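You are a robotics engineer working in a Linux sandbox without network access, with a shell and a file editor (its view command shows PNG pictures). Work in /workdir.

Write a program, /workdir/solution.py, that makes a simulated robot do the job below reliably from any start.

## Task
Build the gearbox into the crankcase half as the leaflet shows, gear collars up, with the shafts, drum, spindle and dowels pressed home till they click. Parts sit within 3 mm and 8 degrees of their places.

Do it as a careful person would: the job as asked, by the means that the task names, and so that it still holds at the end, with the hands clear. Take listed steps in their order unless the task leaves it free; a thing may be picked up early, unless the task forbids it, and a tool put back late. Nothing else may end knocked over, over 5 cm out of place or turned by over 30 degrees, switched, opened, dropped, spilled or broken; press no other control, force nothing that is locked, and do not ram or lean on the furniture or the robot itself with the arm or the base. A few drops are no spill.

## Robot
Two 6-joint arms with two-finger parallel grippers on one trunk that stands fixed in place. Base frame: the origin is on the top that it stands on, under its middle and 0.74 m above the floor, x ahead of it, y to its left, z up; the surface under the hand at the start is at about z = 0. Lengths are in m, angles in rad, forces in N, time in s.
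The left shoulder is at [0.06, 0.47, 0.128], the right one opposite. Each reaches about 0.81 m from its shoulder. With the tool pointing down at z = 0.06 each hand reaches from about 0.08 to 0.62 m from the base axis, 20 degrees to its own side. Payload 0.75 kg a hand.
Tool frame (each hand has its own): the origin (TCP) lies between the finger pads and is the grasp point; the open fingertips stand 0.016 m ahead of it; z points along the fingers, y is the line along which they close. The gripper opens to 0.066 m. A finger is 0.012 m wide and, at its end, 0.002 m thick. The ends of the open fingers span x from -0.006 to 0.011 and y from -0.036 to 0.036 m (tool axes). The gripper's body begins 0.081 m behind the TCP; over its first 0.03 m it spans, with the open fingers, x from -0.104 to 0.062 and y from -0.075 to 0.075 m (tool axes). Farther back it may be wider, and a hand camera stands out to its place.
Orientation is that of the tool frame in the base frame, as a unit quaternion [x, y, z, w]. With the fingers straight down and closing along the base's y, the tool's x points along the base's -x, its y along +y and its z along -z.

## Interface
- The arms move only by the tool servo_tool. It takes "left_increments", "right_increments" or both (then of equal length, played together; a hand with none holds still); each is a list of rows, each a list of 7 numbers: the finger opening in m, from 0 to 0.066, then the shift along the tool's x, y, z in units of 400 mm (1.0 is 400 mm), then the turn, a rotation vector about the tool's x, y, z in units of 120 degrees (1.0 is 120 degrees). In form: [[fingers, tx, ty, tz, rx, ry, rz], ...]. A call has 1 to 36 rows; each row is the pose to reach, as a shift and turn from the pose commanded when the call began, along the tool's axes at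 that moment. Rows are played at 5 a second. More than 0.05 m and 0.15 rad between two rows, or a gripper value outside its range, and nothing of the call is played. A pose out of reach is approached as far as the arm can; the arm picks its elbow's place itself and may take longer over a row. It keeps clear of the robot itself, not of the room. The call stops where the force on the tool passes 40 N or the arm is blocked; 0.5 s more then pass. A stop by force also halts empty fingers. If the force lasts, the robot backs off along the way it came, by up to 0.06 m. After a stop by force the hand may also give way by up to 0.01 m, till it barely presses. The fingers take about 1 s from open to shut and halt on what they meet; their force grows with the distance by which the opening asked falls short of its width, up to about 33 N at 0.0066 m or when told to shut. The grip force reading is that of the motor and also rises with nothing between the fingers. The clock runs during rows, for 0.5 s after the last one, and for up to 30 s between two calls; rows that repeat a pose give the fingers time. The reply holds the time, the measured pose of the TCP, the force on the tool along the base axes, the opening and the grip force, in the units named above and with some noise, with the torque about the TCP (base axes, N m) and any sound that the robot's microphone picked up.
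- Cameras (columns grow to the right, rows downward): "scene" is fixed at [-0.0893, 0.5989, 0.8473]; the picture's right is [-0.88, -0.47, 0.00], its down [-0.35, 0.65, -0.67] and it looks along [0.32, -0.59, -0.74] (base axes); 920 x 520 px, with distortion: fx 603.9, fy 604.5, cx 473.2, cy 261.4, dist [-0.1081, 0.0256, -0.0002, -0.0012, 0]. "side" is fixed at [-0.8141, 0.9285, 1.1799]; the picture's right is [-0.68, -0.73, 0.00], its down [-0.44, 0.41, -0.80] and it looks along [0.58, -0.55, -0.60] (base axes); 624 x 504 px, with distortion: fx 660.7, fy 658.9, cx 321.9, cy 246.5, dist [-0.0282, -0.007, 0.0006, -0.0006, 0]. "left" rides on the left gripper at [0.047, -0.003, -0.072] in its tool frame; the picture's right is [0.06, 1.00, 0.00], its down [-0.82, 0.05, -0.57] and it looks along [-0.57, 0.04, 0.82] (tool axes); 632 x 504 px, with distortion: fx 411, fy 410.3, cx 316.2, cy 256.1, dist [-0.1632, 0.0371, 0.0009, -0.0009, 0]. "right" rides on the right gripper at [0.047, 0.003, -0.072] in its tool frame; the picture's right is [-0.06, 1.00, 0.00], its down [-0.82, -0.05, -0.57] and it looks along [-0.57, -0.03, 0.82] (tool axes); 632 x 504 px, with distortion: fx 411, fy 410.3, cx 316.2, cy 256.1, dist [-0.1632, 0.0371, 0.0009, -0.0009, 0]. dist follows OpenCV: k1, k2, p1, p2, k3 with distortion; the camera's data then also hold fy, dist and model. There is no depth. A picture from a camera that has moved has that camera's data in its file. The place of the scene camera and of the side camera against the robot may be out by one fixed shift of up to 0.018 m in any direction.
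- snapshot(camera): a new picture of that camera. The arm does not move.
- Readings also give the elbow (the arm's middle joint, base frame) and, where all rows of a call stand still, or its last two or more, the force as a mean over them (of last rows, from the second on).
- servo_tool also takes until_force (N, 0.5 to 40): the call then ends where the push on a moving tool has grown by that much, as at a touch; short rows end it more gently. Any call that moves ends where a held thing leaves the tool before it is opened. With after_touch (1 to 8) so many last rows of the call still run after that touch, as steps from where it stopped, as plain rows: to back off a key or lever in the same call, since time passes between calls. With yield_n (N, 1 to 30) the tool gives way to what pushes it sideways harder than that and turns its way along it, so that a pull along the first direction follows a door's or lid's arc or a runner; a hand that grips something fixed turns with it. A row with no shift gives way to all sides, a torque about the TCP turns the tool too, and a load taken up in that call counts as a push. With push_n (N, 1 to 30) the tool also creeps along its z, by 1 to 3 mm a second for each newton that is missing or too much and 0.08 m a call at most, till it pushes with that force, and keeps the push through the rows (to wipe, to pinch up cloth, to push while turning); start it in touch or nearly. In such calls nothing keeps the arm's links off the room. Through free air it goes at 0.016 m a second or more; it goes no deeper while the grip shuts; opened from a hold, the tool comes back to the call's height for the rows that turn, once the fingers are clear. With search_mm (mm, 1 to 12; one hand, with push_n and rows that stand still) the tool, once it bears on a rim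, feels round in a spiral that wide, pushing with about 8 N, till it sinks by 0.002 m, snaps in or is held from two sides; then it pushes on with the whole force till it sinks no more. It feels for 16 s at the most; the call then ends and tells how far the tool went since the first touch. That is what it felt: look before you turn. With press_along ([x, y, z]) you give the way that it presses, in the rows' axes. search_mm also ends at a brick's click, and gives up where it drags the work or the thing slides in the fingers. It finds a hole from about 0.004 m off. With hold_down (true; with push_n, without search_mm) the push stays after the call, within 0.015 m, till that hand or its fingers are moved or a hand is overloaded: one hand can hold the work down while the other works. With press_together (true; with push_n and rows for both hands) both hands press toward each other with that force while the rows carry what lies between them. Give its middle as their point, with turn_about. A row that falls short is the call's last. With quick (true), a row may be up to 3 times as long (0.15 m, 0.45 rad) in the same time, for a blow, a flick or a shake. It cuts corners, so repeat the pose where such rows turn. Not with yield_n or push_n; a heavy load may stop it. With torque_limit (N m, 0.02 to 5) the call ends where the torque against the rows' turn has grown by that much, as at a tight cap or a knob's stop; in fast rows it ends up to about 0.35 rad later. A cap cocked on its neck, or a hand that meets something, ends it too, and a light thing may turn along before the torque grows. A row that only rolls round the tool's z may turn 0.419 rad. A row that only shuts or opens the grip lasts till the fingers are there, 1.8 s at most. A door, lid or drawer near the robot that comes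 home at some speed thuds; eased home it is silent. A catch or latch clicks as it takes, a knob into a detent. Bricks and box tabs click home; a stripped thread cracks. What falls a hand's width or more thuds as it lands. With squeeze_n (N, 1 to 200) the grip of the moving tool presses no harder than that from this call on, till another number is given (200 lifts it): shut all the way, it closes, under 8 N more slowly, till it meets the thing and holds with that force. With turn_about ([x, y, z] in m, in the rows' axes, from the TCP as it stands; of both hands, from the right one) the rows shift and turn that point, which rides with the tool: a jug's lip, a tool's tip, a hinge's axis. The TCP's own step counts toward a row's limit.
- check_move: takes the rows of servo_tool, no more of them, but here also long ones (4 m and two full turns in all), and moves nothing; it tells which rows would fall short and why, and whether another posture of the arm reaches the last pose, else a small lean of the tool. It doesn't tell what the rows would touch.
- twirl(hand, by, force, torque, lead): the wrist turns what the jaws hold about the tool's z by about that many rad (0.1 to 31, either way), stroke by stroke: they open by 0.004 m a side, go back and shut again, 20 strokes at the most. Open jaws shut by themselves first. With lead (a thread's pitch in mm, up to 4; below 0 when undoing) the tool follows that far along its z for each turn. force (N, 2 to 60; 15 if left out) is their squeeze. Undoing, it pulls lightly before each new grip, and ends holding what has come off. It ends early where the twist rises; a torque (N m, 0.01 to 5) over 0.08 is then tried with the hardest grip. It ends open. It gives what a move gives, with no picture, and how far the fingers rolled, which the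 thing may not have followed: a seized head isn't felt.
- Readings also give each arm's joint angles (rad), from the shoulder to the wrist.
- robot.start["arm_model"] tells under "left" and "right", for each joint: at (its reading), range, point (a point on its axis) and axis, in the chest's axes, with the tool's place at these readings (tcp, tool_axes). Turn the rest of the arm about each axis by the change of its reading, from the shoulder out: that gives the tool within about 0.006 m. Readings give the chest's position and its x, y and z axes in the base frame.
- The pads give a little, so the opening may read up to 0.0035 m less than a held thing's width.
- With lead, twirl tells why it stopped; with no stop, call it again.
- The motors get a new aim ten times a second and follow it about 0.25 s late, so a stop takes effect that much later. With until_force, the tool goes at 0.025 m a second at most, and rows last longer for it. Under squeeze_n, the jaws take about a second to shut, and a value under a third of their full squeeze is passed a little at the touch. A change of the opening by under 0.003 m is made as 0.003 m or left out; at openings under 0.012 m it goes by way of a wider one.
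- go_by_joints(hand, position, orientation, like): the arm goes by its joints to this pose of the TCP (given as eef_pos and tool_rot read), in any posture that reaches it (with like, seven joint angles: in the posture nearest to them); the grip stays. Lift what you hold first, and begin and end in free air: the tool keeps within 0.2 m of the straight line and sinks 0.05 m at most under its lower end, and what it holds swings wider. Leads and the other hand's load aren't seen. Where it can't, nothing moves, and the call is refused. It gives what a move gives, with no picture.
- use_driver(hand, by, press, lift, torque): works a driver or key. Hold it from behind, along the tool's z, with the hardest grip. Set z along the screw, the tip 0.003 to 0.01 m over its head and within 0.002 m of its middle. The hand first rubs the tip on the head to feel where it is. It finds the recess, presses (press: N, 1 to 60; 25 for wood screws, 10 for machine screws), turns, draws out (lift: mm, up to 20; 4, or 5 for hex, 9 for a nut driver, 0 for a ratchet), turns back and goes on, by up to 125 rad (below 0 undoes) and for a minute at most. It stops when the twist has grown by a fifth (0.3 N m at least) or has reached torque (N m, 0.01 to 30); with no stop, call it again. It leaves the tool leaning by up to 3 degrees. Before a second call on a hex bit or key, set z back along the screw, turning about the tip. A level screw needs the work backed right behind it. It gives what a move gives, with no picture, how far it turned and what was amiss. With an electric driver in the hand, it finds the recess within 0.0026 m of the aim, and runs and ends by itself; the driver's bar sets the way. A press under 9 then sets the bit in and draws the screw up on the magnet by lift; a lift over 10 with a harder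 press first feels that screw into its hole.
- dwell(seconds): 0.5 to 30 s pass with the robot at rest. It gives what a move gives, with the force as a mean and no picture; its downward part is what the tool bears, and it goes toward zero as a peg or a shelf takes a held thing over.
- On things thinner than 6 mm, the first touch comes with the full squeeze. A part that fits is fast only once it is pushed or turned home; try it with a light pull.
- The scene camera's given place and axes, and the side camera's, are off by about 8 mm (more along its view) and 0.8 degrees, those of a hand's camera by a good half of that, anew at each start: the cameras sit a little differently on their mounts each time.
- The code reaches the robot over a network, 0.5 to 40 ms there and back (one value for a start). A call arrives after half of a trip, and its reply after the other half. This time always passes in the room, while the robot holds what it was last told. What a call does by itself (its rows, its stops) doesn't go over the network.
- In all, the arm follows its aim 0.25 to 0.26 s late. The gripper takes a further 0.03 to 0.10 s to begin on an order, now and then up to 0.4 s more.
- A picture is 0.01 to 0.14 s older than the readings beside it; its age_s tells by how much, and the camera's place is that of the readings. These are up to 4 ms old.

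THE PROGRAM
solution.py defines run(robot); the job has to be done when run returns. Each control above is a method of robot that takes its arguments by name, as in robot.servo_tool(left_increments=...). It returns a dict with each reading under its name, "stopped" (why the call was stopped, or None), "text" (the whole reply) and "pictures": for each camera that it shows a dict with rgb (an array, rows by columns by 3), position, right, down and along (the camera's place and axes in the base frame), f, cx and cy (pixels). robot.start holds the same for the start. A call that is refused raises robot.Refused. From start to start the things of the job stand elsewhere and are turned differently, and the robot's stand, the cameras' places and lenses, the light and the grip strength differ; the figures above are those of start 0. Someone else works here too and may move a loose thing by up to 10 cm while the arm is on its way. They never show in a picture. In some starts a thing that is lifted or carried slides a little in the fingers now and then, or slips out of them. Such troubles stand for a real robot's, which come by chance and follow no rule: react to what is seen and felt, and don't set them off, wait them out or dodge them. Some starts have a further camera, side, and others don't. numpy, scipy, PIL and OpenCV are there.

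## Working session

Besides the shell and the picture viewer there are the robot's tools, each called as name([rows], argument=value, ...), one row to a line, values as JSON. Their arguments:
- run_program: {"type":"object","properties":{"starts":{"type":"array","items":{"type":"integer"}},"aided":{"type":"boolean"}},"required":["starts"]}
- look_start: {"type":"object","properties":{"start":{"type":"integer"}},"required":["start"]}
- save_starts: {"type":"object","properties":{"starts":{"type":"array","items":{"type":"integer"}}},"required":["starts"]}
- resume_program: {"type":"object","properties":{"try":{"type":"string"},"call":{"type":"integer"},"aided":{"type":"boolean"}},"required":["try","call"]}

Start 0 reads:
t: 0.0
left_eef_pos: [0.3402, 0.0936, 0.2553]
left_tool_rot: [0.003, 1.0, 0.009, -0.007]
left_wrist_force: [0.6, -0.7, 0.6]
left_moment: [0.01, 0.02, 0.01]
left_width: 0.066
left_gripper_force: 0.1
left_joint angles: [0.93, 0.459, 0.0, 0.827, 0.002, 1.88, 0.925]
left_elbow: [0.1709, 0.3208, 0.3711]
right_eef_pos: [0.3042, -0.1792, 0.2879]
right_tool_rot: [-0.003, 1.0, -0.008, -0.007]
right_wrist_force: [-0.4, 0.0, 0.3]
right_moment: [-0.03, 0.0, -0.01]
right_width: 0.066
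right_gripper_force: 0.1
right_joint angles: [0.871, 0.108, 0.0, 1.234, 0.002, 1.82, 0.864]
right_elbow: [0.1189, -0.3999, 0.42]
chest position: [0.0001, -0.0001, 0.1278]
chest axes: [[1.0, 0.0004, 0.0], [-0.0004, 1.0, 0.0], [0.0, 0.0, 1.0]]
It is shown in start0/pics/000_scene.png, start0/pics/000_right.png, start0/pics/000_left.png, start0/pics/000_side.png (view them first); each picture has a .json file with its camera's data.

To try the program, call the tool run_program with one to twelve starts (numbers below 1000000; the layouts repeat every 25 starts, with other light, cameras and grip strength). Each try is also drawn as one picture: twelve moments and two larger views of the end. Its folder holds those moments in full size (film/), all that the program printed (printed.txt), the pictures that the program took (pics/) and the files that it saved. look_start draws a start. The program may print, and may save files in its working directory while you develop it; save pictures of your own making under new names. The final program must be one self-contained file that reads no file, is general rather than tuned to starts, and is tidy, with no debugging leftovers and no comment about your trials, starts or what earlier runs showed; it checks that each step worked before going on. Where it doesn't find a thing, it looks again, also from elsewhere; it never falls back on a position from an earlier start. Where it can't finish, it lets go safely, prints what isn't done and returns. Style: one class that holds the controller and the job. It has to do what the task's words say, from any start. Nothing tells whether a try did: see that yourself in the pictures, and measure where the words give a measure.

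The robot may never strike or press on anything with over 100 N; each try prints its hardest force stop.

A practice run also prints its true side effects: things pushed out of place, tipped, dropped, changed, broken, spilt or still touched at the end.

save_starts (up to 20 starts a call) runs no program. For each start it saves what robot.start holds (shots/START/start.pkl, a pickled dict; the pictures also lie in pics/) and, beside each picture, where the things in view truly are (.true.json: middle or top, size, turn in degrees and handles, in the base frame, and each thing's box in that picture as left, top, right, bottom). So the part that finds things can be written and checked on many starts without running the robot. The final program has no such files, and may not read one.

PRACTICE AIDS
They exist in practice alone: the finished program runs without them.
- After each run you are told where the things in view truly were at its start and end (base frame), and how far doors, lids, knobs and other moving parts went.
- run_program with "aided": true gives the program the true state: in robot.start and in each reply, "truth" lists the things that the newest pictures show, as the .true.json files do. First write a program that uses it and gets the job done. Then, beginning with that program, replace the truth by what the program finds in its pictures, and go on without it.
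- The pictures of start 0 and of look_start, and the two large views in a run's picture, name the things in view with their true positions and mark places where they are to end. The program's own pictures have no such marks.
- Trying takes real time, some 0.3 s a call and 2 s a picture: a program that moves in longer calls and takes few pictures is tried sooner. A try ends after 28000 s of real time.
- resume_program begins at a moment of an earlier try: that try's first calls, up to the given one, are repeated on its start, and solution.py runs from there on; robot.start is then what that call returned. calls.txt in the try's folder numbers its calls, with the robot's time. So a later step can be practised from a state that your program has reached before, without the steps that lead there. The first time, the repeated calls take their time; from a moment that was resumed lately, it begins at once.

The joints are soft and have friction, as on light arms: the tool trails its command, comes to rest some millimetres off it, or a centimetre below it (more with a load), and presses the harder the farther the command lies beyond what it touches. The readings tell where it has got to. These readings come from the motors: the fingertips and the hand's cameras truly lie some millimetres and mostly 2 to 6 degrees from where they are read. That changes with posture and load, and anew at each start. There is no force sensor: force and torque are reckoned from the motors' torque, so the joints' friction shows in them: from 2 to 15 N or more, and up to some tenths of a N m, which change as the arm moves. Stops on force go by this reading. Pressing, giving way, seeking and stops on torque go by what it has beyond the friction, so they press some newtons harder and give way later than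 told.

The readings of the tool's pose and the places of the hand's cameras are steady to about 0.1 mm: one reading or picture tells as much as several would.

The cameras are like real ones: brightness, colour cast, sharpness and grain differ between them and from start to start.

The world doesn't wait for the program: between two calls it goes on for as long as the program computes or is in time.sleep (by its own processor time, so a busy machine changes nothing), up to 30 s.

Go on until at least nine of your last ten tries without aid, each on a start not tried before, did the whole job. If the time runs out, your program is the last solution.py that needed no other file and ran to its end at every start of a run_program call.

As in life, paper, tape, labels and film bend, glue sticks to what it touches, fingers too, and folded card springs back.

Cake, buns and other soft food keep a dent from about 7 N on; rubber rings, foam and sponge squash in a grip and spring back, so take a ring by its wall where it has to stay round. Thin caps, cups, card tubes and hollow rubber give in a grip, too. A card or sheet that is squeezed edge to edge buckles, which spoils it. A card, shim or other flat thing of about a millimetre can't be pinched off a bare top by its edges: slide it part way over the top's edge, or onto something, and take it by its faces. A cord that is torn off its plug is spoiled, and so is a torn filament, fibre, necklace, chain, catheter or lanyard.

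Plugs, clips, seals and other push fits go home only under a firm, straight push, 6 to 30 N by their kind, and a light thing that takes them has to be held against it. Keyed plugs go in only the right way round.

```bash
cd /workdir; ls -laR . | head -80; nproc; free -g; python3 -c "import cv2, numpy, scipy; print(cv2.__version__, numpy.__version__, scipy.__version__)"; python3 --version; pip list 2>/dev/null
```

```text
.:
total 16
drwxr-xr-x  4 agent agent 4096 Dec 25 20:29 .
drwxr-xr-x 22 root  root  4096 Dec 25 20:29 ..
drwxr-xr-x  2 agent agent 4096 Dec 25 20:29 pics
drwxr-xr-x  3 agent agent 4096 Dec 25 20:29 start0

./pics:
total 8
drwxr-xr-x 2 agent agent 4096 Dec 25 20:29 .
drwxr-xr-x 4 agent agent 4096 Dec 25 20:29 ..

./start0:
total 12
drwxr-xr-x 3 agent agent 4096 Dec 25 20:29 .
drwxr-xr-x 4 agent agent 4096 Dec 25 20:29 ..
drwxr-xr-x 2 agent agent 4096 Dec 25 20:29 pics

./start0/pics:
total 2020
drwxr-xr-x 2 agent agent   4096 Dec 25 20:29 .
drwxr-xr-x 3 agent agent   4096 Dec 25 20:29 ..
-rw-r--r-- 1 agent agent    277 Jan  1  1970 000_left.json
-rw-r--r-- 1 agent agent 492161 Jan  1  1970 000_left.png
-rw-r--r-- 1 agent agent    280 Jan  1  1970 000_right.json
-rw-r--r-- 1 agent agent 417928 Jan  1  1970 000_right.png
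-rw-r--r-- 1 agent agent    280 Jan  1  1970 000_scene.json
-rw-r--r-- 1 agent agent 682185 Jan  1  1970 000_scene.png
-rw-r--r-- 1 agent agent    279 Jan  1  1970 000_side.json
-rw-r--r-- 1 agent agent 439886 Jan  1  1970 000_side.png
2
               total        used        free      shared  buff/cache   available
Mem:               3           0           3           0           0           3
Swap:              0           0           0
4.12.0 2.3.5 1.16.1
Python 3.13.15
```

View /workdir/start0/pics/000_scene.png

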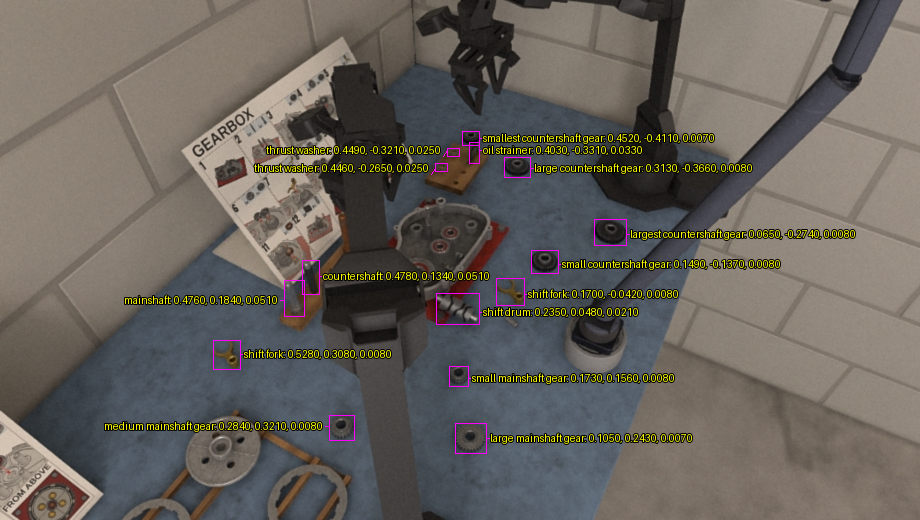

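View /workdir/start0/pics/000_right.png

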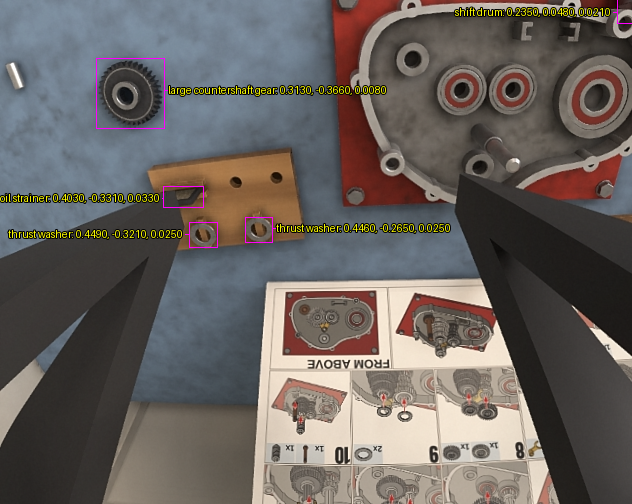

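View /workdir/start0/pics/000_left.png

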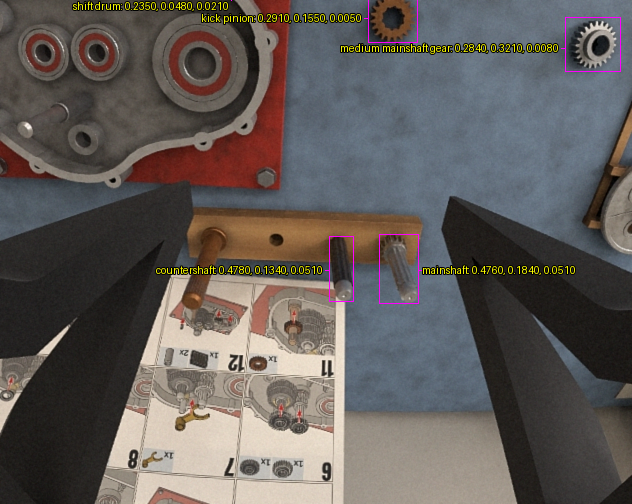

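View /workdir/start0/pics/000_side.png

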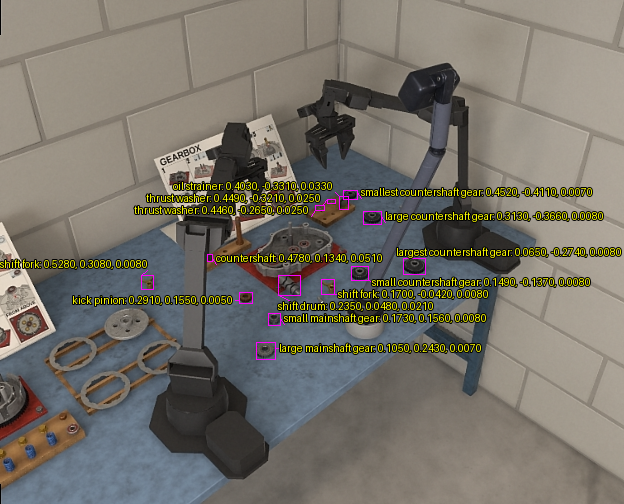

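save_starts(starts=[0,1,2,3,4,5,6,7,8,9,10,11,12,13,14,15,16,17,18,19])

```text
shots/0: start.pkl, pics/000_scene.true.json, pics/000_right.true.json, pics/000_left.true.json, pics/000_side.true.json
shots/1: start.pkl, pics/000_scene.true.json, pics/000_right.true.json, pics/000_left.true.json, pics/000_side.true.json
shots/2: start.pkl, pics/000_scene.true.json, pics/000_right.true.json, pics/000_left.true.json, pics/000_side.true.json
shots/3: start.pkl, pics/000_scene.true.json, pics/000_right.true.json, pics/000_left.true.json, pics/000_side.true.json
shots/4: start.pkl, pics/000_scene.true.json, pics/000_right.true.json, pics/000_left.true.json, pics/000_side.true.json
shots/5: start.pkl, pics/000_scene.true.json, pics/000_right.true.json, pics/000_left.true.json, pics/000_side.true.json
shots/6: start.pkl, pics/000_scene.true.json, pics/000_right.true.json, pics/000_left.true.json, pics/000_side.true.json
shots/7: start.pkl, pics/000_scene.true.json, pics/000_right.true.json, pics/000_left.true.json, pics/000_side.true.json
shots/8: start.pkl, pics/000_scene.true.json, pics/000_right.true.json, pics/000_left.true.json, pics/000_side.true.json
shots/9: start.pkl, pics/000_scene.true.json, pics/000_right.true.json, pics/000_left.true.json, pics/000_side.true.json
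shots/10: start.pkl, pics/000_scene.true.json, pics/000_right.true.json, pics/000_left.true.json, pics/000_side.true.json
shots/11: start.pkl, pics/000_scene.true.json, pics/000_right.true.json, pics/000_left.true.json, pics/000_side.true.json
shots/12: start.pkl, pics/000_scene.true.json, pics/000_right.true.json, pics/000_left.true.json, pics/000_side.true.json
shots/13: start.pkl, pics/000_scene.true.json, pics/000_right.true.json, pics/000_left.true.json, pics/000_side.true.json
shots/14: start.pkl, pics/000_scene.true.json, pics/000_right.true.json, pics/000_left.true.json, pics/000_side.true.json
shots/15: start.pkl, pics/000_scene.true.json, pics/000_right.true.json, pics/000_left.true.json, pics/000_side.true.json
shots/16: start.pkl, pics/000_scene.true.json, pics/000_right.true.json, pics/000_left.true.json, pics/000_side.true.json
shots/17: start.pkl, pics/000_scene.true.json, pics/000_right.true.json, pics/000_left.true.json, pics/000_side.true.json
shots/18: start.pkl, pics/000_scene.true.json, pics/000_right.true.json, pics/000_left.true.json, pics/000_side.true.json
shots/19: start.pkl, pics/000_scene.true.json, pics/000_right.true.json, pics/000_left.true.json, pics/000_side.true.json
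```

```bash
cd /workdir; cat start0/pics/*.json; ls -R shots | head -40; which gcc g++ cc clang; python3 -c "help('modules')" 2>/dev/null | tail -80
```

```text
{"position": [0.2927, 0.0891, 0.3271], "right": [-0.0535, 0.9983, 0.0205], "down": [0.8247, 0.0325, 0.5647], "along": [0.5631, 0.0471, -0.8251], "f": 411.0, "cx": 316.2, "cy": 256.1, "fy": 410.3, "dist": [-0.1632, 0.0371, 0.0009, -0.0009, 0], "model": "radial", "age_s": 0.119}{"position": [0.2577, -0.1765, 0.3602], "right": [0.0537, 0.9985, -0.0149], "down": [0.8248, -0.0359, 0.5643], "along": [0.5629, -0.0426, -0.8254], "f": 411.0, "cx": 316.2, "cy": 256.1, "fy": 410.3, "dist": [-0.1632, 0.0371, 0.0009, -0.0009, 0], "model": "radial", "age_s": 0.105}{"position": [-0.0893, 0.5989, 0.8473], "right": [-0.8818, -0.4715, 0.0], "down": [-0.3495, 0.6535, -0.6714], "along": [0.3166, -0.5921, -0.7411], "f": 603.9, "cx": 473.2, "cy": 261.4, "fy": 604.5, "dist": [-0.1081, 0.0256, -0.0002, -0.0012, 0], "model": "radial", "age_s": 0.104}{"position": [-0.8141, 0.9285, 1.1799], "right": [-0.6835, -0.7299, 0.0], "down": [-0.4376, 0.4098, -0.8004], "along": [0.5842, -0.5471, -0.5995], "f": 660.7, "cx": 321.9, "cy": 246.5, "fy": 658.9, "dist": [-0.0282, -0.007, 0.0006, -0.0006, 0], "model": "radial", "age_s": 0.114}shots:
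0
1
10
11
12
13
14
15
16
17
18
19
2
3
4
5
6
7
8
9

shots/0:
pics
start.pkl

shots/0/pics:
000_left.json
000_left.png
000_left.true.json
000_right.json
000_right.png
000_right.true.json
000_scene.json
000_scene.png
000_scene.true.json
000_side.json
000_side.png
000_side.true.json

__future__          _string             fileinput           resource
__hello__           _strptime           fnmatch             rlcompleter
__phello__          _struct             fractions           robot_link
_abc                _suggestions        fsspec              runpy
_aix_support        _symtable           ftplib              sched
_android_support    _sysconfig          functools           scipy
_apple_support      _sysconfigdata__linux_x86_64-linux-gnu gc                  secrets
_ast                _testbuffer         genericpath         select
_asyncio            _testcapi           getopt              selectors
_bisect             _testclinic         getpass             shelve
_blake2             _testclinic_limited gettext             shlex
_bz2                _testexternalinspection glfw                shutil
_codecs             _testimportmultiple glob                signal
_codecs_cn          _testinternalcapi   graphlib            site
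_codecs_hk          _testlimitedcapi    grp                 smtplib
_codecs_iso2022     _testmultiphase     gzip                socket
_codecs_jp          _testsinglephase    hashlib             socketserver
_codecs_kr          _thread             heapq               sqlite3
_codecs_tw          _threading_local    hmac                sre_compile
_collections        _tokenize           html                sre_constants
_collections_abc    _tracemalloc        http                sre_parse
_colorize           _typing             idlelib             ssl
_compat_pickle      _uuid               imaplib             stat
_compression        _warnings           importlib           statistics
_contextvars        _weakref            importlib_resources string
_csv                _weakrefset         inspect             stringprep
_ctypes             _xxtestfuzz         io                  struct
_ctypes_test        _zoneinfo           ipaddress           subprocess
_curses             abc                 itertools           symtable
_curses_panel       absl                json                sys
_datetime           antigravity         keyword             sysconfig
_dbm                argparse            linecache           syslog
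_decimal            array               locale              tabnanny
_elementtree        ast                 logging             tarfile
_functools          asyncio             lzma                tempfile
_gdbm               atexit              mailbox             termios
_hashlib            base64              marshal             test
_heapq              bdb                 math                textwrap
_imp                binascii            mimetypes           this
_interpchannels     bisect              mmap                threading
_interpqueues       builtins            modulefinder        time
_interpreters       bz2                 mujoco              timeit
_io                 cProfile            multiprocessing     tkinter
_ios_support        calendar            netrc               token
_json               cmath               ntpath              tokenize
_locale             cmd                 nturl2path          tomllib
_lsprof             code                numbers             trace
_lzma               codecs              numpy               traceback
_markupbase         codeop              opcode              tracemalloc
_md5                collections         operator            tty
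_multibytecodec     colorsys            optparse            turtle
_multiprocessing    compileall          os                  turtledemo
_opcode             concurrent          pathlib             types
_opcode_metadata    configparser        pdb                 typing
_operator           contextlib          pickle              typing_extensions
_osx_support        contextvars         pickletools         unicodedata
_pickle             copy                pkgutil             unittest
_posixshmem         copyreg             platform            urllib
_posixsubprocess    csv                 plistlib            uuid
_py_abc             ctypes              poplib              venv
_pydatetime         curses              posix               warnings
_pydecimal          cv2                 posixpath           wave
_pyio               dataclasses         pprint              weakref
_pylong             datetime            profile             webbrowser
_pyrepl             dbm                 pstats              wsgiref
_queue              decimal             pty                 xml
_random             difflib             pwd                 xmlrpc
_sha1               dis                 py_compile          xxlimited
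_sha2               doctest             pyclbr              xxlimited_35
_sha3               email               pydoc               xxsubtype
_signal             encodings           pydoc_data          zipapp
_sitebuiltins       ensurepip           pyexpat             zipfile
_socket             enum                queue               zipimport
_sqlite3            errno               quopri              zipp
_sre                etils               random              zlib
_ssl                faulthandler        re                  zoneinfo

Enter any module name to get more help.  Or, type "modules spam" to search
for modules whose name or summary contain the string "spam".
which: no gcc in (/usr/local/sbin:/usr/local/bin:/usr/sbin:/usr/bin:/sbin:/bin)
which: no g++ in (/usr/local/sbin:/usr/local/bin:/usr/sbin:/usr/bin:/sbin:/bin)
which: no cc in (/usr/local/sbin:/usr/local/bin:/usr/sbin:/usr/bin:/sbin:/bin)
which: no clang in (/usr/local/sbin:/usr/local/bin:/usr/sbin:/usr/bin:/sbin:/bin)
```

```bash
cd /workdir; for f in shots/0/pics/*.true.json; do echo $f; cat $f; echo; done; python3 -c "
import pickle
d=pickle.load(open('shots/0/start.pkl','rb'))
for k,v in d.items():
    if k=='pictures':
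        for c,p in v.items(): print(c,{a:(b if a!='rgb' else b.shape) for a,b in p.items()})
    else: print(k,repr(v))
"
```

```text
shots/0/pics/000_left.true.json
{"time_s": 0.0, "things": [{"name": "largest countershaft gear", "centre": [0.065, -0.274, 0.008], "size": [0.058, 0.058, 0.016], "yaw": -161.0, "tilt": 0, "foot_top_z": [0.0, 0.016]}, {"name": "large countershaft gear", "centre": [0.313, -0.366, 0.008], "size": [0.052, 0.052, 0.016], "yaw": 164.0, "tilt": 0, "foot_top_z": [0.0, 0.016]}, {"name": "small countershaft gear", "centre": [0.149, -0.137, 0.008], "size": [0.046, 0.046, 0.016], "yaw": 111.0, "tilt": 0, "foot_top_z": [0.0, 0.016]}, {"name": "smallest countershaft gear", "centre": [0.452, -0.411, 0.007], "size": [0.037, 0.037, 0.013], "yaw": 64.0, "tilt": 0, "foot_top_z": [0.0, 0.013]}, {"name": "small mainshaft gear", "centre": [0.173, 0.156, 0.008], "size": [0.026, 0.026, 0.016], "yaw": -2.0, "tilt": 0, "foot_top_z": [0.0, 0.016]}, {"name": "medium mainshaft gear", "centre": [0.284, 0.321, 0.008], "size": [0.032, 0.032, 0.016], "yaw": -166.0, "tilt": 0, "foot_top_z": [0.0, 0.016], "box": [565, 17, 620, 71]}, {"name": "large mainshaft gear", "centre": [0.105, 0.243, 0.007], "size": [0.042, 0.042, 0.013], "yaw": -82.0, "tilt": 0, "foot_top_z": [0.0, 0.013]}, {"name": "kick pinion", "centre": [0.291, 0.155, 0.005], "size": [0.029, 0.029, 0.01], "yaw": -154.0, "tilt": 0, "foot_top_z": [0.0, 0.01], "box": [368, -7, 417, 42]}, {"name": "shift fork", "centre": [0.528, 0.308, 0.008], "size": [0.055, 0.034, 0.016], "yaw": -20.0, "tilt": 0, "foot_top_z": [0.0, 0.016]}, {"name": "shift fork", "centre": [0.17, -0.042, 0.008], "size": [0.055, 0.034, 0.016], "yaw": -30.0, "tilt": 0, "foot_top_z": [0.0, 0.016]}, {"name": "thrust washer", "centre": [0.446, -0.265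, 0.025], "size": [0.026, 0.026, 0.002], "yaw": -87.0, "tilt": 0, "foot_top_z": [0.024, 0.026]}, {"name": "thrust washer", "centre": [0.449, -0.321, 0.025], "size": [0.026, 0.026, 0.002], "yaw": -87.0, "tilt": 0, "foot_top_z": [0.024, 0.026]}, {"name": "oil strainer", "centre": [0.403, -0.331, 0.033], "size": [0.036, 0.005, 0.034], "yaw": -87.0, "tilt": 0, "foot_top_z": [0.016, 0.05]}, {"name": "mainshaft", "centre": [0.476, 0.184, 0.051], "size": [0.02, 0.02, 0.089], "yaw": -88.0, "tilt": 0, "foot_top_z": [0.006, 0.095], "box": [379, 234, 418, 303]}, {"name": "countershaft", "centre": [0.478, 0.134, 0.051], "size": [0.015, 0.015, 0.089], "yaw": -88.0, "tilt": 0, "foot_top_z": [0.006, 0.095], "box": [329, 236, 353, 301]}, {"name": "shift drum", "centre": [0.235, 0.048, 0.021], "size": [0.03, 0.03, 0.08], "yaw": -179.0, "tilt": 104, "foot_top_z": [-0.003, 0.045], "box": [235, -25, 253, -21]}]}
shots/0/pics/000_right.true.json
{"time_s": 0.0, "things": [{"name": "largest countershaft gear", "centre": [0.065, -0.274, 0.008], "size": [0.058, 0.058, 0.016], "yaw": -161.0, "tilt": 0, "foot_top_z": [0.0, 0.016]}, {"name": "large countershaft gear", "centre": [0.313, -0.366, 0.008], "size": [0.052, 0.052, 0.016], "yaw": 164.0, "tilt": 0, "foot_top_z": [0.0, 0.016], "box": [96, 58, 164, 128]}, {"name": "small countershaft gear", "centre": [0.149, -0.137, 0.008], "size": [0.046, 0.046, 0.016], "yaw": 111.0, "tilt": 0, "foot_top_z": [0.0, 0.016]}, {"name": "smallest countershaft gear", "centre": [0.452, -0.411, 0.007], "size": [0.037, 0.037, 0.013], "yaw": 64.0, "tilt": 0, "foot_top_z": [0.0, 0.013]}, {"name": "small mainshaft gear", "centre": [0.173, 0.156, 0.008], "size": [0.026, 0.026, 0.016], "yaw": -2.0, "tilt": 0, "foot_top_z": [0.0, 0.016]}, {"name": "medium mainshaft gear",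 "centre": [0.284, 0.321, 0.008], "size": [0.032, 0.032, 0.016], "yaw": -166.0, "tilt": 0, "foot_top_z": [0.0, 0.016]}, {"name": "large mainshaft gear", "centre": [0.105, 0.243, 0.007], "size": [0.042, 0.042, 0.013], "yaw": -82.0, "tilt": 0, "foot_top_z": [0.0, 0.013]}, {"name": "kick pinion", "centre": [0.291, 0.155, 0.005], "size": [0.029, 0.029, 0.01], "yaw": -154.0, "tilt": 0, "foot_top_z": [0.0, 0.01]}, {"name": "shift fork", "centre": [0.528, 0.308, 0.008], "size": [0.055, 0.034, 0.016], "yaw": -20.0, "tilt": 0, "foot_top_z": [0.0, 0.016]}, {"name": "shift fork", "centre": [0.17, -0.042, 0.008], "size": [0.055, 0.034, 0.016], "yaw": -30.0, "tilt": 0, "foot_top_z": [0.0, 0.016]}, {"name": "thrust washer", "centre": [0.446, -0.265, 0.025], "size": [0.026, 0.026, 0.002], "yaw": -87.0, "tilt": 0, "foot_top_z": [0.024, 0.026], "box": [245, 217, 272, 242]}, {"name": "thrust washer", "centre": [0.449, -0.321, 0.025], "size": [0.026, 0.026, 0.002], "yaw": -87.0, "tilt": 0, "foot_top_z": [0.024, 0.026], "box": [189, 222, 217, 247]}, {"name": "oil strainer", "centre": [0.403, -0.331, 0.033], "size": [0.036, 0.005, 0.034], "yaw": -87.0, "tilt": 0, "foot_top_z": [0.016, 0.05], "box": [163, 186, 203, 207]}, {"name": "mainshaft", "centre": [0.476, 0.184, 0.051], "size": [0.02, 0.02, 0.089], "yaw": -88.0, "tilt": 0, "foot_top_z": [0.006, 0.095]}, {"name": "countershaft", "centre": [0.478, 0.134, 0.051], "size": [0.015, 0.015, 0.089], "yaw": -88.0, "tilt": 0, "foot_top_z": [0.006, 0.095]}, {"name": "shift drum", "centre": [0.235, 0.048, 0.021], "size": [0.03, 0.03, 0.08], "yaw": -179.0, "tilt": 104, "foot_top_z": [-0.003, 0.045], "box": [617, -4, 642, 23]}]}
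shots/0/pics/000_scene.true.json
{"time_s": 0.0, "things": [{"name": "largest countershaft gear", "centre": [0.065, -0.274, 0.008], "size": [0.058, 0.058, 0.016], "yaw": -161.0, "tilt": 0, "foot_top_z": [0.0, 0.016], "box": [594, 219, 626, 245]}, {"name": "large countershaft gear", "centre": [0.313, -0.366, 0.008], "size": [0.052, 0.052, 0.016], "yaw": 164.0, "tilt": 0, "foot_top_z": [0.0, 0.016], "box": [504, 157, 530, 177]}, {"name": "small countershaft gear", "centre": [0.149, -0.137, 0.008], "size": [0.046, 0.046, 0.016], "yaw": 111.0, "tilt": 0, "foot_top_z": [0.0, 0.016], "box": [531, 250, 558, 273]}, {"name": "smallest countershaft gear", "centre": [0.452, -0.411, 0.007], "size": [0.037, 0.037, 0.013], "yaw": 64.0, "tilt": 0, "foot_top_z": [0.0, 0.013], "box": [462, 131, 479, 145]}, {"name": "small mainshaft gear", "centre": [0.173, 0.156, 0.008], "size": [0.026, 0.026, 0.016], "yaw": -2.0, "tilt": 0, "foot_top_z": [0.0, 0.016], "box": [449, 366, 468, 386]}, {"name": "medium mainshaft gear", "centre": [0.284, 0.321, 0.008], "size": [0.032, 0.032, 0.016], "yaw": -166.0, "tilt": 0, "foot_top_z": [0.0, 0.016], "box": [329, 415, 354, 440]}, {"name": "large mainshaft gear", "centre": [0.105, 0.243, 0.007], "size": [0.042, 0.042, 0.013], "yaw": -82.0, "tilt": 0, "foot_top_z": [0.0, 0.013], "box": [455, 423, 486, 453]}, {"name": "kick pinion", "centre": [0.291, 0.155, 0.005], "size": [0.029, 0.029, 0.01], "yaw": -154.0, "tilt": 0, "foot_top_z": [0.0, 0.01]}, {"name": "shift fork", "centre": [0.528, 0.308, 0.008], "size": [0.055, 0.034, 0.016], "yaw": -20.0, "tilt": 0, "foot_top_z": [0.0, 0.016], "box": [213, 340, 240, 369]}, {"name": "shift fork", "centre": [0.17, -0.042, 0.008], "size": [0.055, 0.034, 0.016], "yaw": -30.0, "tilt": 0, "foot_top_z": [0.0, 0.016], "box": [496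, 278, 524, 305]}, {"name": "thrust washer", "centre": [0.446, -0.265, 0.025], "size": [0.026, 0.026, 0.002], "yaw": -87.0, "tilt": 0, "foot_top_z": [0.024, 0.026], "box": [435, 163, 447, 171]}, {"name": "thrust washer", "centre": [0.449, -0.321, 0.025], "size": [0.026, 0.026, 0.002], "yaw": -87.0, "tilt": 0, "foot_top_z": [0.024, 0.026], "box": [447, 148, 459, 156]}, {"name": "oil strainer", "centre": [0.403, -0.331, 0.033], "size": [0.036, 0.005, 0.034], "yaw": -87.0, "tilt": 0, "foot_top_z": [0.016, 0.05], "box": [469, 142, 479, 163]}, {"name": "mainshaft", "centre": [0.476, 0.184, 0.051], "size": [0.02, 0.02, 0.089], "yaw": -88.0, "tilt": 0, "foot_top_z": [0.006, 0.095], "box": [284, 280, 304, 316]}, {"name": "countershaft", "centre": [0.478, 0.134, 0.051], "size": [0.015, 0.015, 0.089], "yaw": -88.0, "tilt": 0, "foot_top_z": [0.006, 0.095], "box": [302, 260, 319, 294]}, {"name": "shift drum", "centre": [0.235, 0.048, 0.021], "size": [0.03, 0.03, 0.08], "yaw": -179.0, "tilt": 104, "foot_top_z": [-0.003, 0.045], "box": [436, 293, 479, 324]}]}
shots/0/pics/000_side.true.json
{"time_s": 0.0, "things": [{"name": "largest countershaft gear", "centre": [0.065, -0.274, 0.008], "size": [0.058, 0.058, 0.016], "yaw": -161.0, "tilt": 0, "foot_top_z": [0.0, 0.016], "box": [403, 258, 425, 274]}, {"name": "large countershaft gear", "centre": [0.313, -0.366, 0.008], "size": [0.052, 0.052, 0.016], "yaw": 164.0, "tilt": 0, "foot_top_z": [0.0, 0.016], "box": [363, 211, 381, 224]}, {"name": "small countershaft gear", "centre": [0.149, -0.137, 0.008], "size": [0.046, 0.046, 0.016], "yaw": 111.0, "tilt": 0, "foot_top_z": [0.0, 0.016], "box": [351, 266, 368, 280]}, {"name": "smallest countershaft gear", "centre": [0.452, -0.411, 0.007], "size": [0.037, 0.037, 0.013], "yaw": 64.0, "tilt":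 0, "foot_top_z": [0.0, 0.013], "box": [343, 190, 357, 199]}, {"name": "small mainshaft gear", "centre": [0.173, 0.156, 0.008], "size": [0.026, 0.026, 0.016], "yaw": -2.0, "tilt": 0, "foot_top_z": [0.0, 0.016], "box": [268, 313, 280, 325]}, {"name": "medium mainshaft gear", "centre": [0.284, 0.321, 0.008], "size": [0.032, 0.032, 0.016], "yaw": -166.0, "tilt": 0, "foot_top_z": [0.0, 0.016]}, {"name": "large mainshaft gear", "centre": [0.105, 0.243, 0.007], "size": [0.042, 0.042, 0.013], "yaw": -82.0, "tilt": 0, "foot_top_z": [0.0, 0.013], "box": [256, 342, 275, 359]}, {"name": "kick pinion", "centre": [0.291, 0.155, 0.005], "size": [0.029, 0.029, 0.01], "yaw": -154.0, "tilt": 0, "foot_top_z": [0.0, 0.01], "box": [239, 292, 252, 303]}, {"name": "shift fork", "centre": [0.528, 0.308, 0.008], "size": [0.055, 0.034, 0.016], "yaw": -20.0, "tilt": 0, "foot_top_z": [0.0, 0.016], "box": [141, 275, 153, 289]}, {"name": "shift fork", "centre": [0.17, -0.042, 0.008], "size": [0.055, 0.034, 0.016], "yaw": -30.0, "tilt": 0, "foot_top_z": [0.0, 0.016], "box": [321, 279, 334, 294]}, {"name": "thrust washer", "centre": [0.446, -0.265, 0.025], "size": [0.026, 0.026, 0.002], "yaw": -87.0, "tilt": 0, "foot_top_z": [0.024, 0.026], "box": [315, 205, 324, 210]}, {"name": "thrust washer", "centre": [0.449, -0.321, 0.025], "size": [0.026, 0.026, 0.002], "yaw": -87.0, "tilt": 0, "foot_top_z": [0.024, 0.026], "box": [327, 199, 335, 203]}, {"name": "oil strainer", "centre": [0.403, -0.331, 0.033], "size": [0.036, 0.005, 0.034], "yaw": -87.0, "tilt": 0, "foot_top_z": [0.016, 0.05], "box": [339, 196, 348, 209]}, {"name": "mainshaft", "centre": [0.476, 0.184, 0.051], "size": [0.02, 0.02, 0.089], "yaw": -88.0, "tilt": 0, "foot_top_z": [0.006, 0.095]}, {"name": "countershaft", "centre": [0.478, 0.134, 0.051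], "size": [0.015, 0.015, 0.089], "yaw": -88.0, "tilt": 0, "foot_top_z": [0.006, 0.095], "box": [207, 254, 212, 261]}, {"name": "shift drum", "centre": [0.235, 0.048, 0.021], "size": [0.03, 0.03, 0.08], "yaw": -179.0, "tilt": 104, "foot_top_z": [-0.003, 0.045], "box": [278, 275, 300, 295]}]}
stopped None
text 't: 0.0\nleft_eef_pos: [0.3402, 0.0936, 0.2553]\nleft_tool_rot: [0.003, 1.0, 0.009, -0.007]\nleft_wrist_force: [0.6, -0.7, 0.6]\nleft_moment: [0.01, 0.02, 0.01]\nleft_width: 0.066\nleft_gripper_force: 0.1\nleft_joint angles: [0.93, 0.459, 0.0, 0.827, 0.002, 1.88, 0.925]\nleft_elbow: [0.1709, 0.3208, 0.3711]\nright_eef_pos: [0.3042, -0.1792, 0.2879]\nright_tool_rot: [-0.003, 1.0, -0.008, -0.007]\nright_wrist_force: [-0.4, 0.0, 0.3]\nright_moment: [-0.03, 0.0, -0.01]\nright_width: 0.066\nright_gripper_force: 0.1\nright_joint angles: [0.871, 0.108, 0.0, 1.234, 0.002, 1.82, 0.864]\nright_elbow: [0.1189, -0.3999, 0.42]\nchest position: [0.0001, -0.0001, 0.1278]\nchest axes: [[1.0, 0.0004, 0.0], [-0.0004, 1.0, 0.0], [0.0, 0.0, 1.0]]'
t 0.0
left_eef_pos [0.3402, 0.0936, 0.2553]
left_tool_rot [0.003, 1.0, 0.009, -0.007]
left_wrist_force [0.6, -0.7, 0.6]
left_moment [0.01, 0.02, 0.01]
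left_width 0.066
left_gripper_force 0.1
left_joint angles [0.93, 0.459, 0.0, 0.827, 0.002, 1.88, 0.925]
left_elbow [0.1709, 0.3208, 0.3711]
right_eef_pos [0.3042, -0.1792, 0.2879]
right_tool_rot [-0.003, 1.0, -0.008, -0.007]
right_wrist_force [-0.4, 0.0, 0.3]
right_moment [-0.03, 0.0, -0.01]
right_width 0.066
right_gripper_force 0.1
right_joint angles [0.871, 0.108, 0.0, 1.234, 0.002, 1.82, 0.864]
right_elbow [0.1189, -0.3999, 0.42]
chest position [0.0001, -0.0001, 0.1278]
chest axes [[1.0, 0.0004, 0.0], [-0.0004, 1.0, 0.0], [0.0, 0.0, 1.0]]
scene {'position': array([-0.0893,  0.5989,  0.8473]), 'right': array([-0.8818, -0.4715,  0.    ]), 'down': array([-0.3495,  0.6535, -0.6714]), 'along': array([ 0.3166, -0.5921, -0.7411]), 'f': 603.9, 'cx': 473.2, 'cy': 261.4, 'fy': 604.5, 'dist': array([-0.1081,  0.0256, -0.0002, -0.0012,  0.    ]), 'model': 'radial', 'age_s': 0.104, 'rgb': (520, 920, 3)}
right {'position': array([ 0.2577, -0.1765,  0.3602]), 'right': array([ 0.0537,  0.9985, -0.0149]), 'down': array([ 0.8248, -0.0359,  0.5643]), 'along': array([ 0.5629, -0.0426, -0.8254]), 'f': 411.0, 'cx': 316.2, 'cy': 256.1, 'fy': 410.3, 'dist': array([-0.1632,  0.0371,  0.0009, -0.0009,  0.    ]), 'model': 'radial', 'age_s': 0.105, 'rgb': (504, 632, 3)}
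left {'position': array([0.2927, 0.0891, 0.3271]), 'right': array([-0.0535,  0.9983,  0.0205]), 'down': array([0.8247, 0.0325, 0.5647]), 'along': array([ 0.5631,  0.0471, -0.8251]), 'f': 411.0, 'cx': 316.2, 'cy': 256.1, 'fy': 410.3, 'dist': array([-0.1632,  0.0371,  0.0009, -0.0009,  0.    ]), 'model': 'radial', 'age_s': 0.119, 'rgb': (504, 632, 3)}
side {'position': array([-0.8141,  0.9285,  1.1799]), 'right': array([-0.6835, -0.7299,  0.    ]), 'down': array([-0.4376,  0.4098, -0.8004]), 'along': array([ 0.5842, -0.5471, -0.5995]), 'f': 660.7, 'cx': 321.9, 'cy': 246.5, 'fy': 658.9, 'dist': array([-0.0282, -0.007 ,  0.0006, -0.0006,  0.    ]), 'model': 'radial', 'age_s': 0.114, 'rgb': (504, 624, 3)}
arm_model {'left': {'at': [0.93078, 0.45885, 0.0, 0.82659, 0.00175, 1.87989, 0.9252], 'range': [[-3.05433, 3.05433], [-1.81514, 1.22173], [0.0, 0.0], [0.03491, 3.10669], [-3.05433, 3.05433], [-1.8326, 2.19911], [-3.05433, 3.05433]], 'point': [[0.06, 0.47, -0.048], [0.06, 0.47, 0.0], [0.06, 0.47, 0.0], [0.1712, 0.3206, 0.2426], [0.2858, 0.1666, 0.2989], [0.3431, 0.0897, 0.327], [0.3415, 0.0916, 0.2223]], 'axis': [[0.0, 0.0, -1.0], [0.8021, 0.5972, 0.0], [0.0, 0.0, 0.0], [0.8021, 0.5972, 0.0], [-0.573, 0.7697, -0.2814], [0.8024, 0.5968, -0.0016], [0.0155, -0.0181, 0.9997]], 'slides': [False, False, False, False, False, False, False], 'tcp': [0.3401, 0.0933, 0.1274], 'tool_axes': [[-0.9999, 0.0053, 0.0148], [0.0055, 0.9998, 0.018], [-0.0147, 0.0181, -0.9997]]}, 'right': {'at': [0.87092, 0.10891, 0.0, 1.23342, 0.00157, 1.82108, 0.86359], 'range': [[-3.05433, 3.05433], [-1.81514, 1.22173], [0.0, 0.0], [0.03491, 3.10669], [-3.05433, 3.05433], [-1.8326, 2.19911], [-3.05433, 3.05433]], 'point': [[0.06, -0.47, -0.048], [0.06, -0.47, 0.0], [0.06, -0.47, 0.0], [0.1191, -0.3998, 0.2918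], [0.2446, -0.2507, 0.3371], [0.3073, -0.1762, 0.3597], [0.3057, -0.1779, 0.255]], 'axis': [[0.0, 0.0, 1.0], [-0.765, 0.6441, 0.0], [0.0, 0.0, 0.0], [-0.765, 0.6441, 0.0], [0.6273, 0.7451, 0.2265], [-0.7652, 0.6438, 0.0016], [-0.0153, -0.0157, -0.9998]], 'slides': [False, False, False, False, False, False, False], 'tcp': [0.3044, -0.1794, 0.16], 'tool_axes': [[-0.9999, -0.0068, 0.0146], [-0.0071, 0.9999, -0.0156], [-0.0145, -0.0157, -0.9998]]}}
```

save_starts(starts=[20,21,22,23,24,25,26,27,28,29])

```text
shots/20: start.pkl, pics/000_scene.true.json, pics/000_right.true.json, pics/000_left.true.json, pics/000_side.true.json
shots/21: start.pkl, pics/000_scene.true.json, pics/000_right.true.json, pics/000_left.true.json, pics/000_side.true.json
shots/22: start.pkl, pics/000_scene.true.json, pics/000_right.true.json, pics/000_left.true.json, pics/000_side.true.json
shots/23: start.pkl, pics/000_scene.true.json, pics/000_right.true.json, pics/000_left.true.json, pics/000_side.true.json
shots/24: start.pkl, pics/000_scene.true.json, pics/000_right.true.json, pics/000_left.true.json, pics/000_side.true.json
shots/25: start.pkl, pics/000_scene.true.json, pics/000_right.true.json, pics/000_left.true.json, pics/000_side.true.json
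shots/26: start.pkl, pics/000_scene.true.json, pics/000_right.true.json, pics/000_left.true.json, pics/000_side.true.json
shots/27: start.pkl, pics/000_scene.true.json, pics/000_right.true.json, pics/000_left.true.json, pics/000_side.true.json
shots/28: start.pkl, pics/000_scene.true.json, pics/000_right.true.json, pics/000_left.true.json, pics/000_side.true.json
shots/29: start.pkl, pics/000_scene.true.json, pics/000_right.true.json, pics/000_left.true.json, pics/000_side.true.json
```

```bash
cd /workdir; mkdir -p tmp; cat > mont.py <<'EOF'
import cv2, numpy as np, sys
def mont(files, cols, out, scale=1.0, crop=None, labels=True):
    ims=[]
    for f in files:
        im=cv2.imread(f) if isinstance(f,str) else f
        if im is None: im=np.zeros((100,100,3),np.uint8)
        if crop: im=im[crop[1]:crop[3],crop[0]:crop[2]]
        im=cv2.resize(im,None,fx=scale,fy=scale,interpolation=cv2.INTER_AREA if scale<1 else cv2.INTER_CUBIC)
        if labels and isinstance(f,str): cv2.putText(im,f[-28:],(3,12),0,0.4,(0,255,255),1)
        ims.append(im)
    h=max(i.shape[0] for i in ims); w=max(i.shape[1] for i in ims)
    rows=(len(ims)+cols-1)//cols
    M=np.zeros((rows*h,cols*w,3),np.uint8)
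    for k,i in enumerate(ims):
        M[(k//cols)*h:(k//cols)*h+i.shape[0],(k%cols)*w:(k%cols)*w+i.shape[1]]=i
    cv2.imwrite(out,M)
if __name__=='__main__':
    mont(sys.argv[4:],int(sys.argv[2]),sys.argv[1],float(sys.argv[3]))
EOF
python3 mont.py tmp/m1.png 3 0.7 shots/{0,1,2,3,4,5,6,7,8,9,10,11}/pics/000_scene.png
python3 - <<'EOF'
import json,pickle
for s in range(30):
    d=pickle.load(open(f'/workdir/shots/{s}/start.pkl','rb'))
    t=json.load(open(f'/workdir/shots/{s}/pics/000_scene.true.json'))
    print(s,list(d['pictures']),d['pictures']['scene']['position'],d['pictures']['scene']['rgb'].shape,d['pictures']['left']['rgb'].shape,d['pictures']['left']['f'],d['left_eef_pos'],d['right_eef_pos'],len(t['things']))
EOF
```

```text
0 ['scene', 'right', 'left', 'side'] [-0.0893  0.5989  0.8473] (520, 920, 3) (504, 632, 3) 411.0 [0.3402, 0.0936, 0.2553] [0.3042, -0.1792, 0.2879] 16
1 ['scene', 'right', 'left', 'side'] [0.0556 0.5592 0.9364] (520, 920, 3) (504, 632, 3) 411.0 [0.3393, 0.0968, 0.2554] [0.2693, -0.1031, 0.2869] 16
2 ['scene', 'right', 'left', 'side'] [-0.3225  0.6038  1.1657] (520, 920, 3) (504, 632, 3) 411.0 [0.3255, 0.1386, 0.2563] [0.3333, -0.1144, 0.2559] 16
3 ['scene', 'right', 'left', 'side'] [0.5514 0.5407 0.9173] (520, 920, 3) (504, 632, 3) 411.0 [0.3166, 0.158, 0.2569] [0.3466, -0.0636, 0.2554] 16
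4 ['scene', 'right', 'left', 'side'] [0.476  0.6515 0.7184] (520, 920, 3) (504, 632, 3) 411.0 [0.3337, 0.1166, 0.256] [0.3806, -0.2822, 0.2573] 16
5 ['scene', 'right', 'left', 'side'] [0.5301 0.6752 0.6742] (520, 920, 3) (504, 632, 3) 411.0 [0.3303, 0.125, 0.2562] [0.3304, -0.1239, 0.2566] 16
6 ['scene', 'right', 'left', 'side'] [0.593  0.558  0.8576] (520, 920, 3) (504, 632, 3) 411.0 [0.3328, 0.1186, 0.2561] [0.3281, -0.129, 0.2564] 16
7 ['scene', 'right', 'left', 'side'] [0.5877 0.5799 0.8134] (520, 920, 3) (504, 632, 3) 411.0 [0.3277, 0.1331, 0.2563] [0.2695, -0.1016, 0.2936] 16
8 ['scene', 'right', 'left', 'side'] [-0.2564  0.688   1.0955] (520, 920, 3) (504, 632, 3) 411.0 [0.3019, 0.1838, 0.2574] [0.3461, -0.063, 0.2552] 16
9 ['scene', 'right', 'left', 'side'] [-0.2031  0.5931  1.1567] (520, 920, 3) (504, 632, 3) 411.0 [0.3195, 0.1514, 0.2561] [0.3166, -0.156, 0.2568] 16
10 ['scene', 'right', 'left', 'side'] [0.5814 0.7989 0.6918] (520, 920, 3) (504, 632, 3) 411.0 [0.2639, 0.1189, 0.2923] [0.3361, -0.1052, 0.2556] 16
11 ['scene', 'right', 'left', 'side'] [-0.0491  0.7996  1.1405] (520, 920, 3) (504, 632, 3) 411.0 [0.2983, 0.1896, 0.2578] [0.3322, -0.1183, 0.2562] 16
12 ['scene', 'right', 'left', 'side'] [0.0122 0.6369 0.8641] (520, 920, 3) (504, 632, 3) 411.0 [0.3954, 0.4691, 0.2499] [0.3516, -0.2823, 0.2574] 16
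13 ['scene', 'right', 'left', 'side'] [0.4111 0.6916 0.7241] (520, 920, 3) (504, 632, 3) 411.0 [0.3425, 0.0863, 0.2553] [0.3108, -0.1684, 0.2572] 16
14 ['scene', 'right', 'left', 'side'] [0.4259 0.6973 0.6251] (520, 920, 3) (504, 632, 3) 411.0 [0.3425, 0.0857, 0.2556] [0.2748, -0.2233, 0.2988] 16
15 ['scene', 'right', 'left', 'side'] [0.5304 0.7428 0.6907] (520, 920, 3) (504, 632, 3) 411.0 [0.3199, 0.1523, 0.2819] [0.3122, -0.1657, 0.2902] 16
16 ['scene', 'right', 'left', 'side'] [0.5768 0.6339 0.7284] (520, 920, 3) (504, 632, 3) 411.0 [0.3177, 0.1566, 0.2767] [0.3102, -0.169, 0.2824] 16
17 ['scene', 'right', 'left', 'side'] [0.565  0.8806 1.017 ] (520, 920, 3) (504, 632, 3) 411.0 [0.34, 0.244, 0.2573] [0.3442, -0.0725, 0.255] 16
18 ['scene', 'right', 'left', 'side'] [-0.2823  0.602   0.7137] (520, 920, 3) (504, 632, 3) 411.0 [0.3165, 0.158, 0.2569] [0.3257, -0.1346, 0.2563] 16
19 ['scene', 'right', 'left', 'side'] [-0.5179  0.6803  0.9345] (520, 920, 3) (504, 632, 3) 411.0 [0.3388, 0.0998, 0.2559] [0.2592, -0.1277, 0.3038] 16
20 ['scene', 'right', 'left', 'side'] [0.4104 0.6889 0.6445] (520, 920, 3) (504, 632, 3) 411.0 [0.3435, 0.0836, 0.2548] [0.3143, -0.1602, 0.2572] 16
21 ['scene', 'right', 'left', 'side'] [-0.2008  0.6506  0.7505] (520, 920, 3) (504, 632, 3) 411.0 [0.3467, 0.0681, 0.2554] [0.3057, -0.1769, 0.2571] 16
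22 ['scene', 'right', 'left', 'side'] [0.6012 0.665  0.7762] (520, 920, 3) (504, 632, 3) 411.0 [0.3114, 0.1695, 0.2872] [0.2633, -0.1187, 0.2905] 16
23 ['scene', 'right', 'left', 'side'] [0.5493 0.712  0.8093] (520, 920, 3) (504, 632, 3) 411.0 [0.3465, 0.0699, 0.2551] [0.3174, -0.1544, 0.2571] 16
24 ['scene', 'right', 'left', 'side'] [-0.4339  0.7557  0.8719] (520, 920, 3) (504, 632, 3) 411.0 [0.3303, 0.1262, 0.2559] [0.3345, -0.1102, 0.2563] 16
25 ['scene', 'right', 'left', 'side'] [-0.1935  0.6309  0.753 ] (520, 920, 3) (504, 632, 3) 411.0 [0.3238, 0.1403, 0.2564] [0.3132, -0.1635, 0.2861] 16
26 ['scene', 'right', 'left', 'side'] [-0.1497  0.7051  1.2049] (520, 920, 3) (504, 632, 3) 411.0 [0.3311, 0.1231, 0.2555] [0.3177, -0.1538, 0.2847] 16
27 ['scene', 'right', 'left', 'side'] [0.5813 0.677  0.7551] (520, 920, 3) (504, 632, 3) 411.0 [0.3349, 0.1139, 0.2558] [0.3261, -0.1345, 0.2562] 16
28 ['scene', 'right', 'left', 'side'] [0.6359 0.7004 1.2232] (520, 920, 3) (504, 632, 3) 411.0 [0.3116, 0.1678, 0.257] [0.3321, -0.1166, 0.2563] 16
29 ['scene', 'right', 'left', 'side'] [0.3955 0.6961 0.666 ] (520, 920, 3) (504, 632, 3) 411.0 [0.3455, 0.0737, 0.2552] [0.3035, -0.1805, 0.257] 16
```

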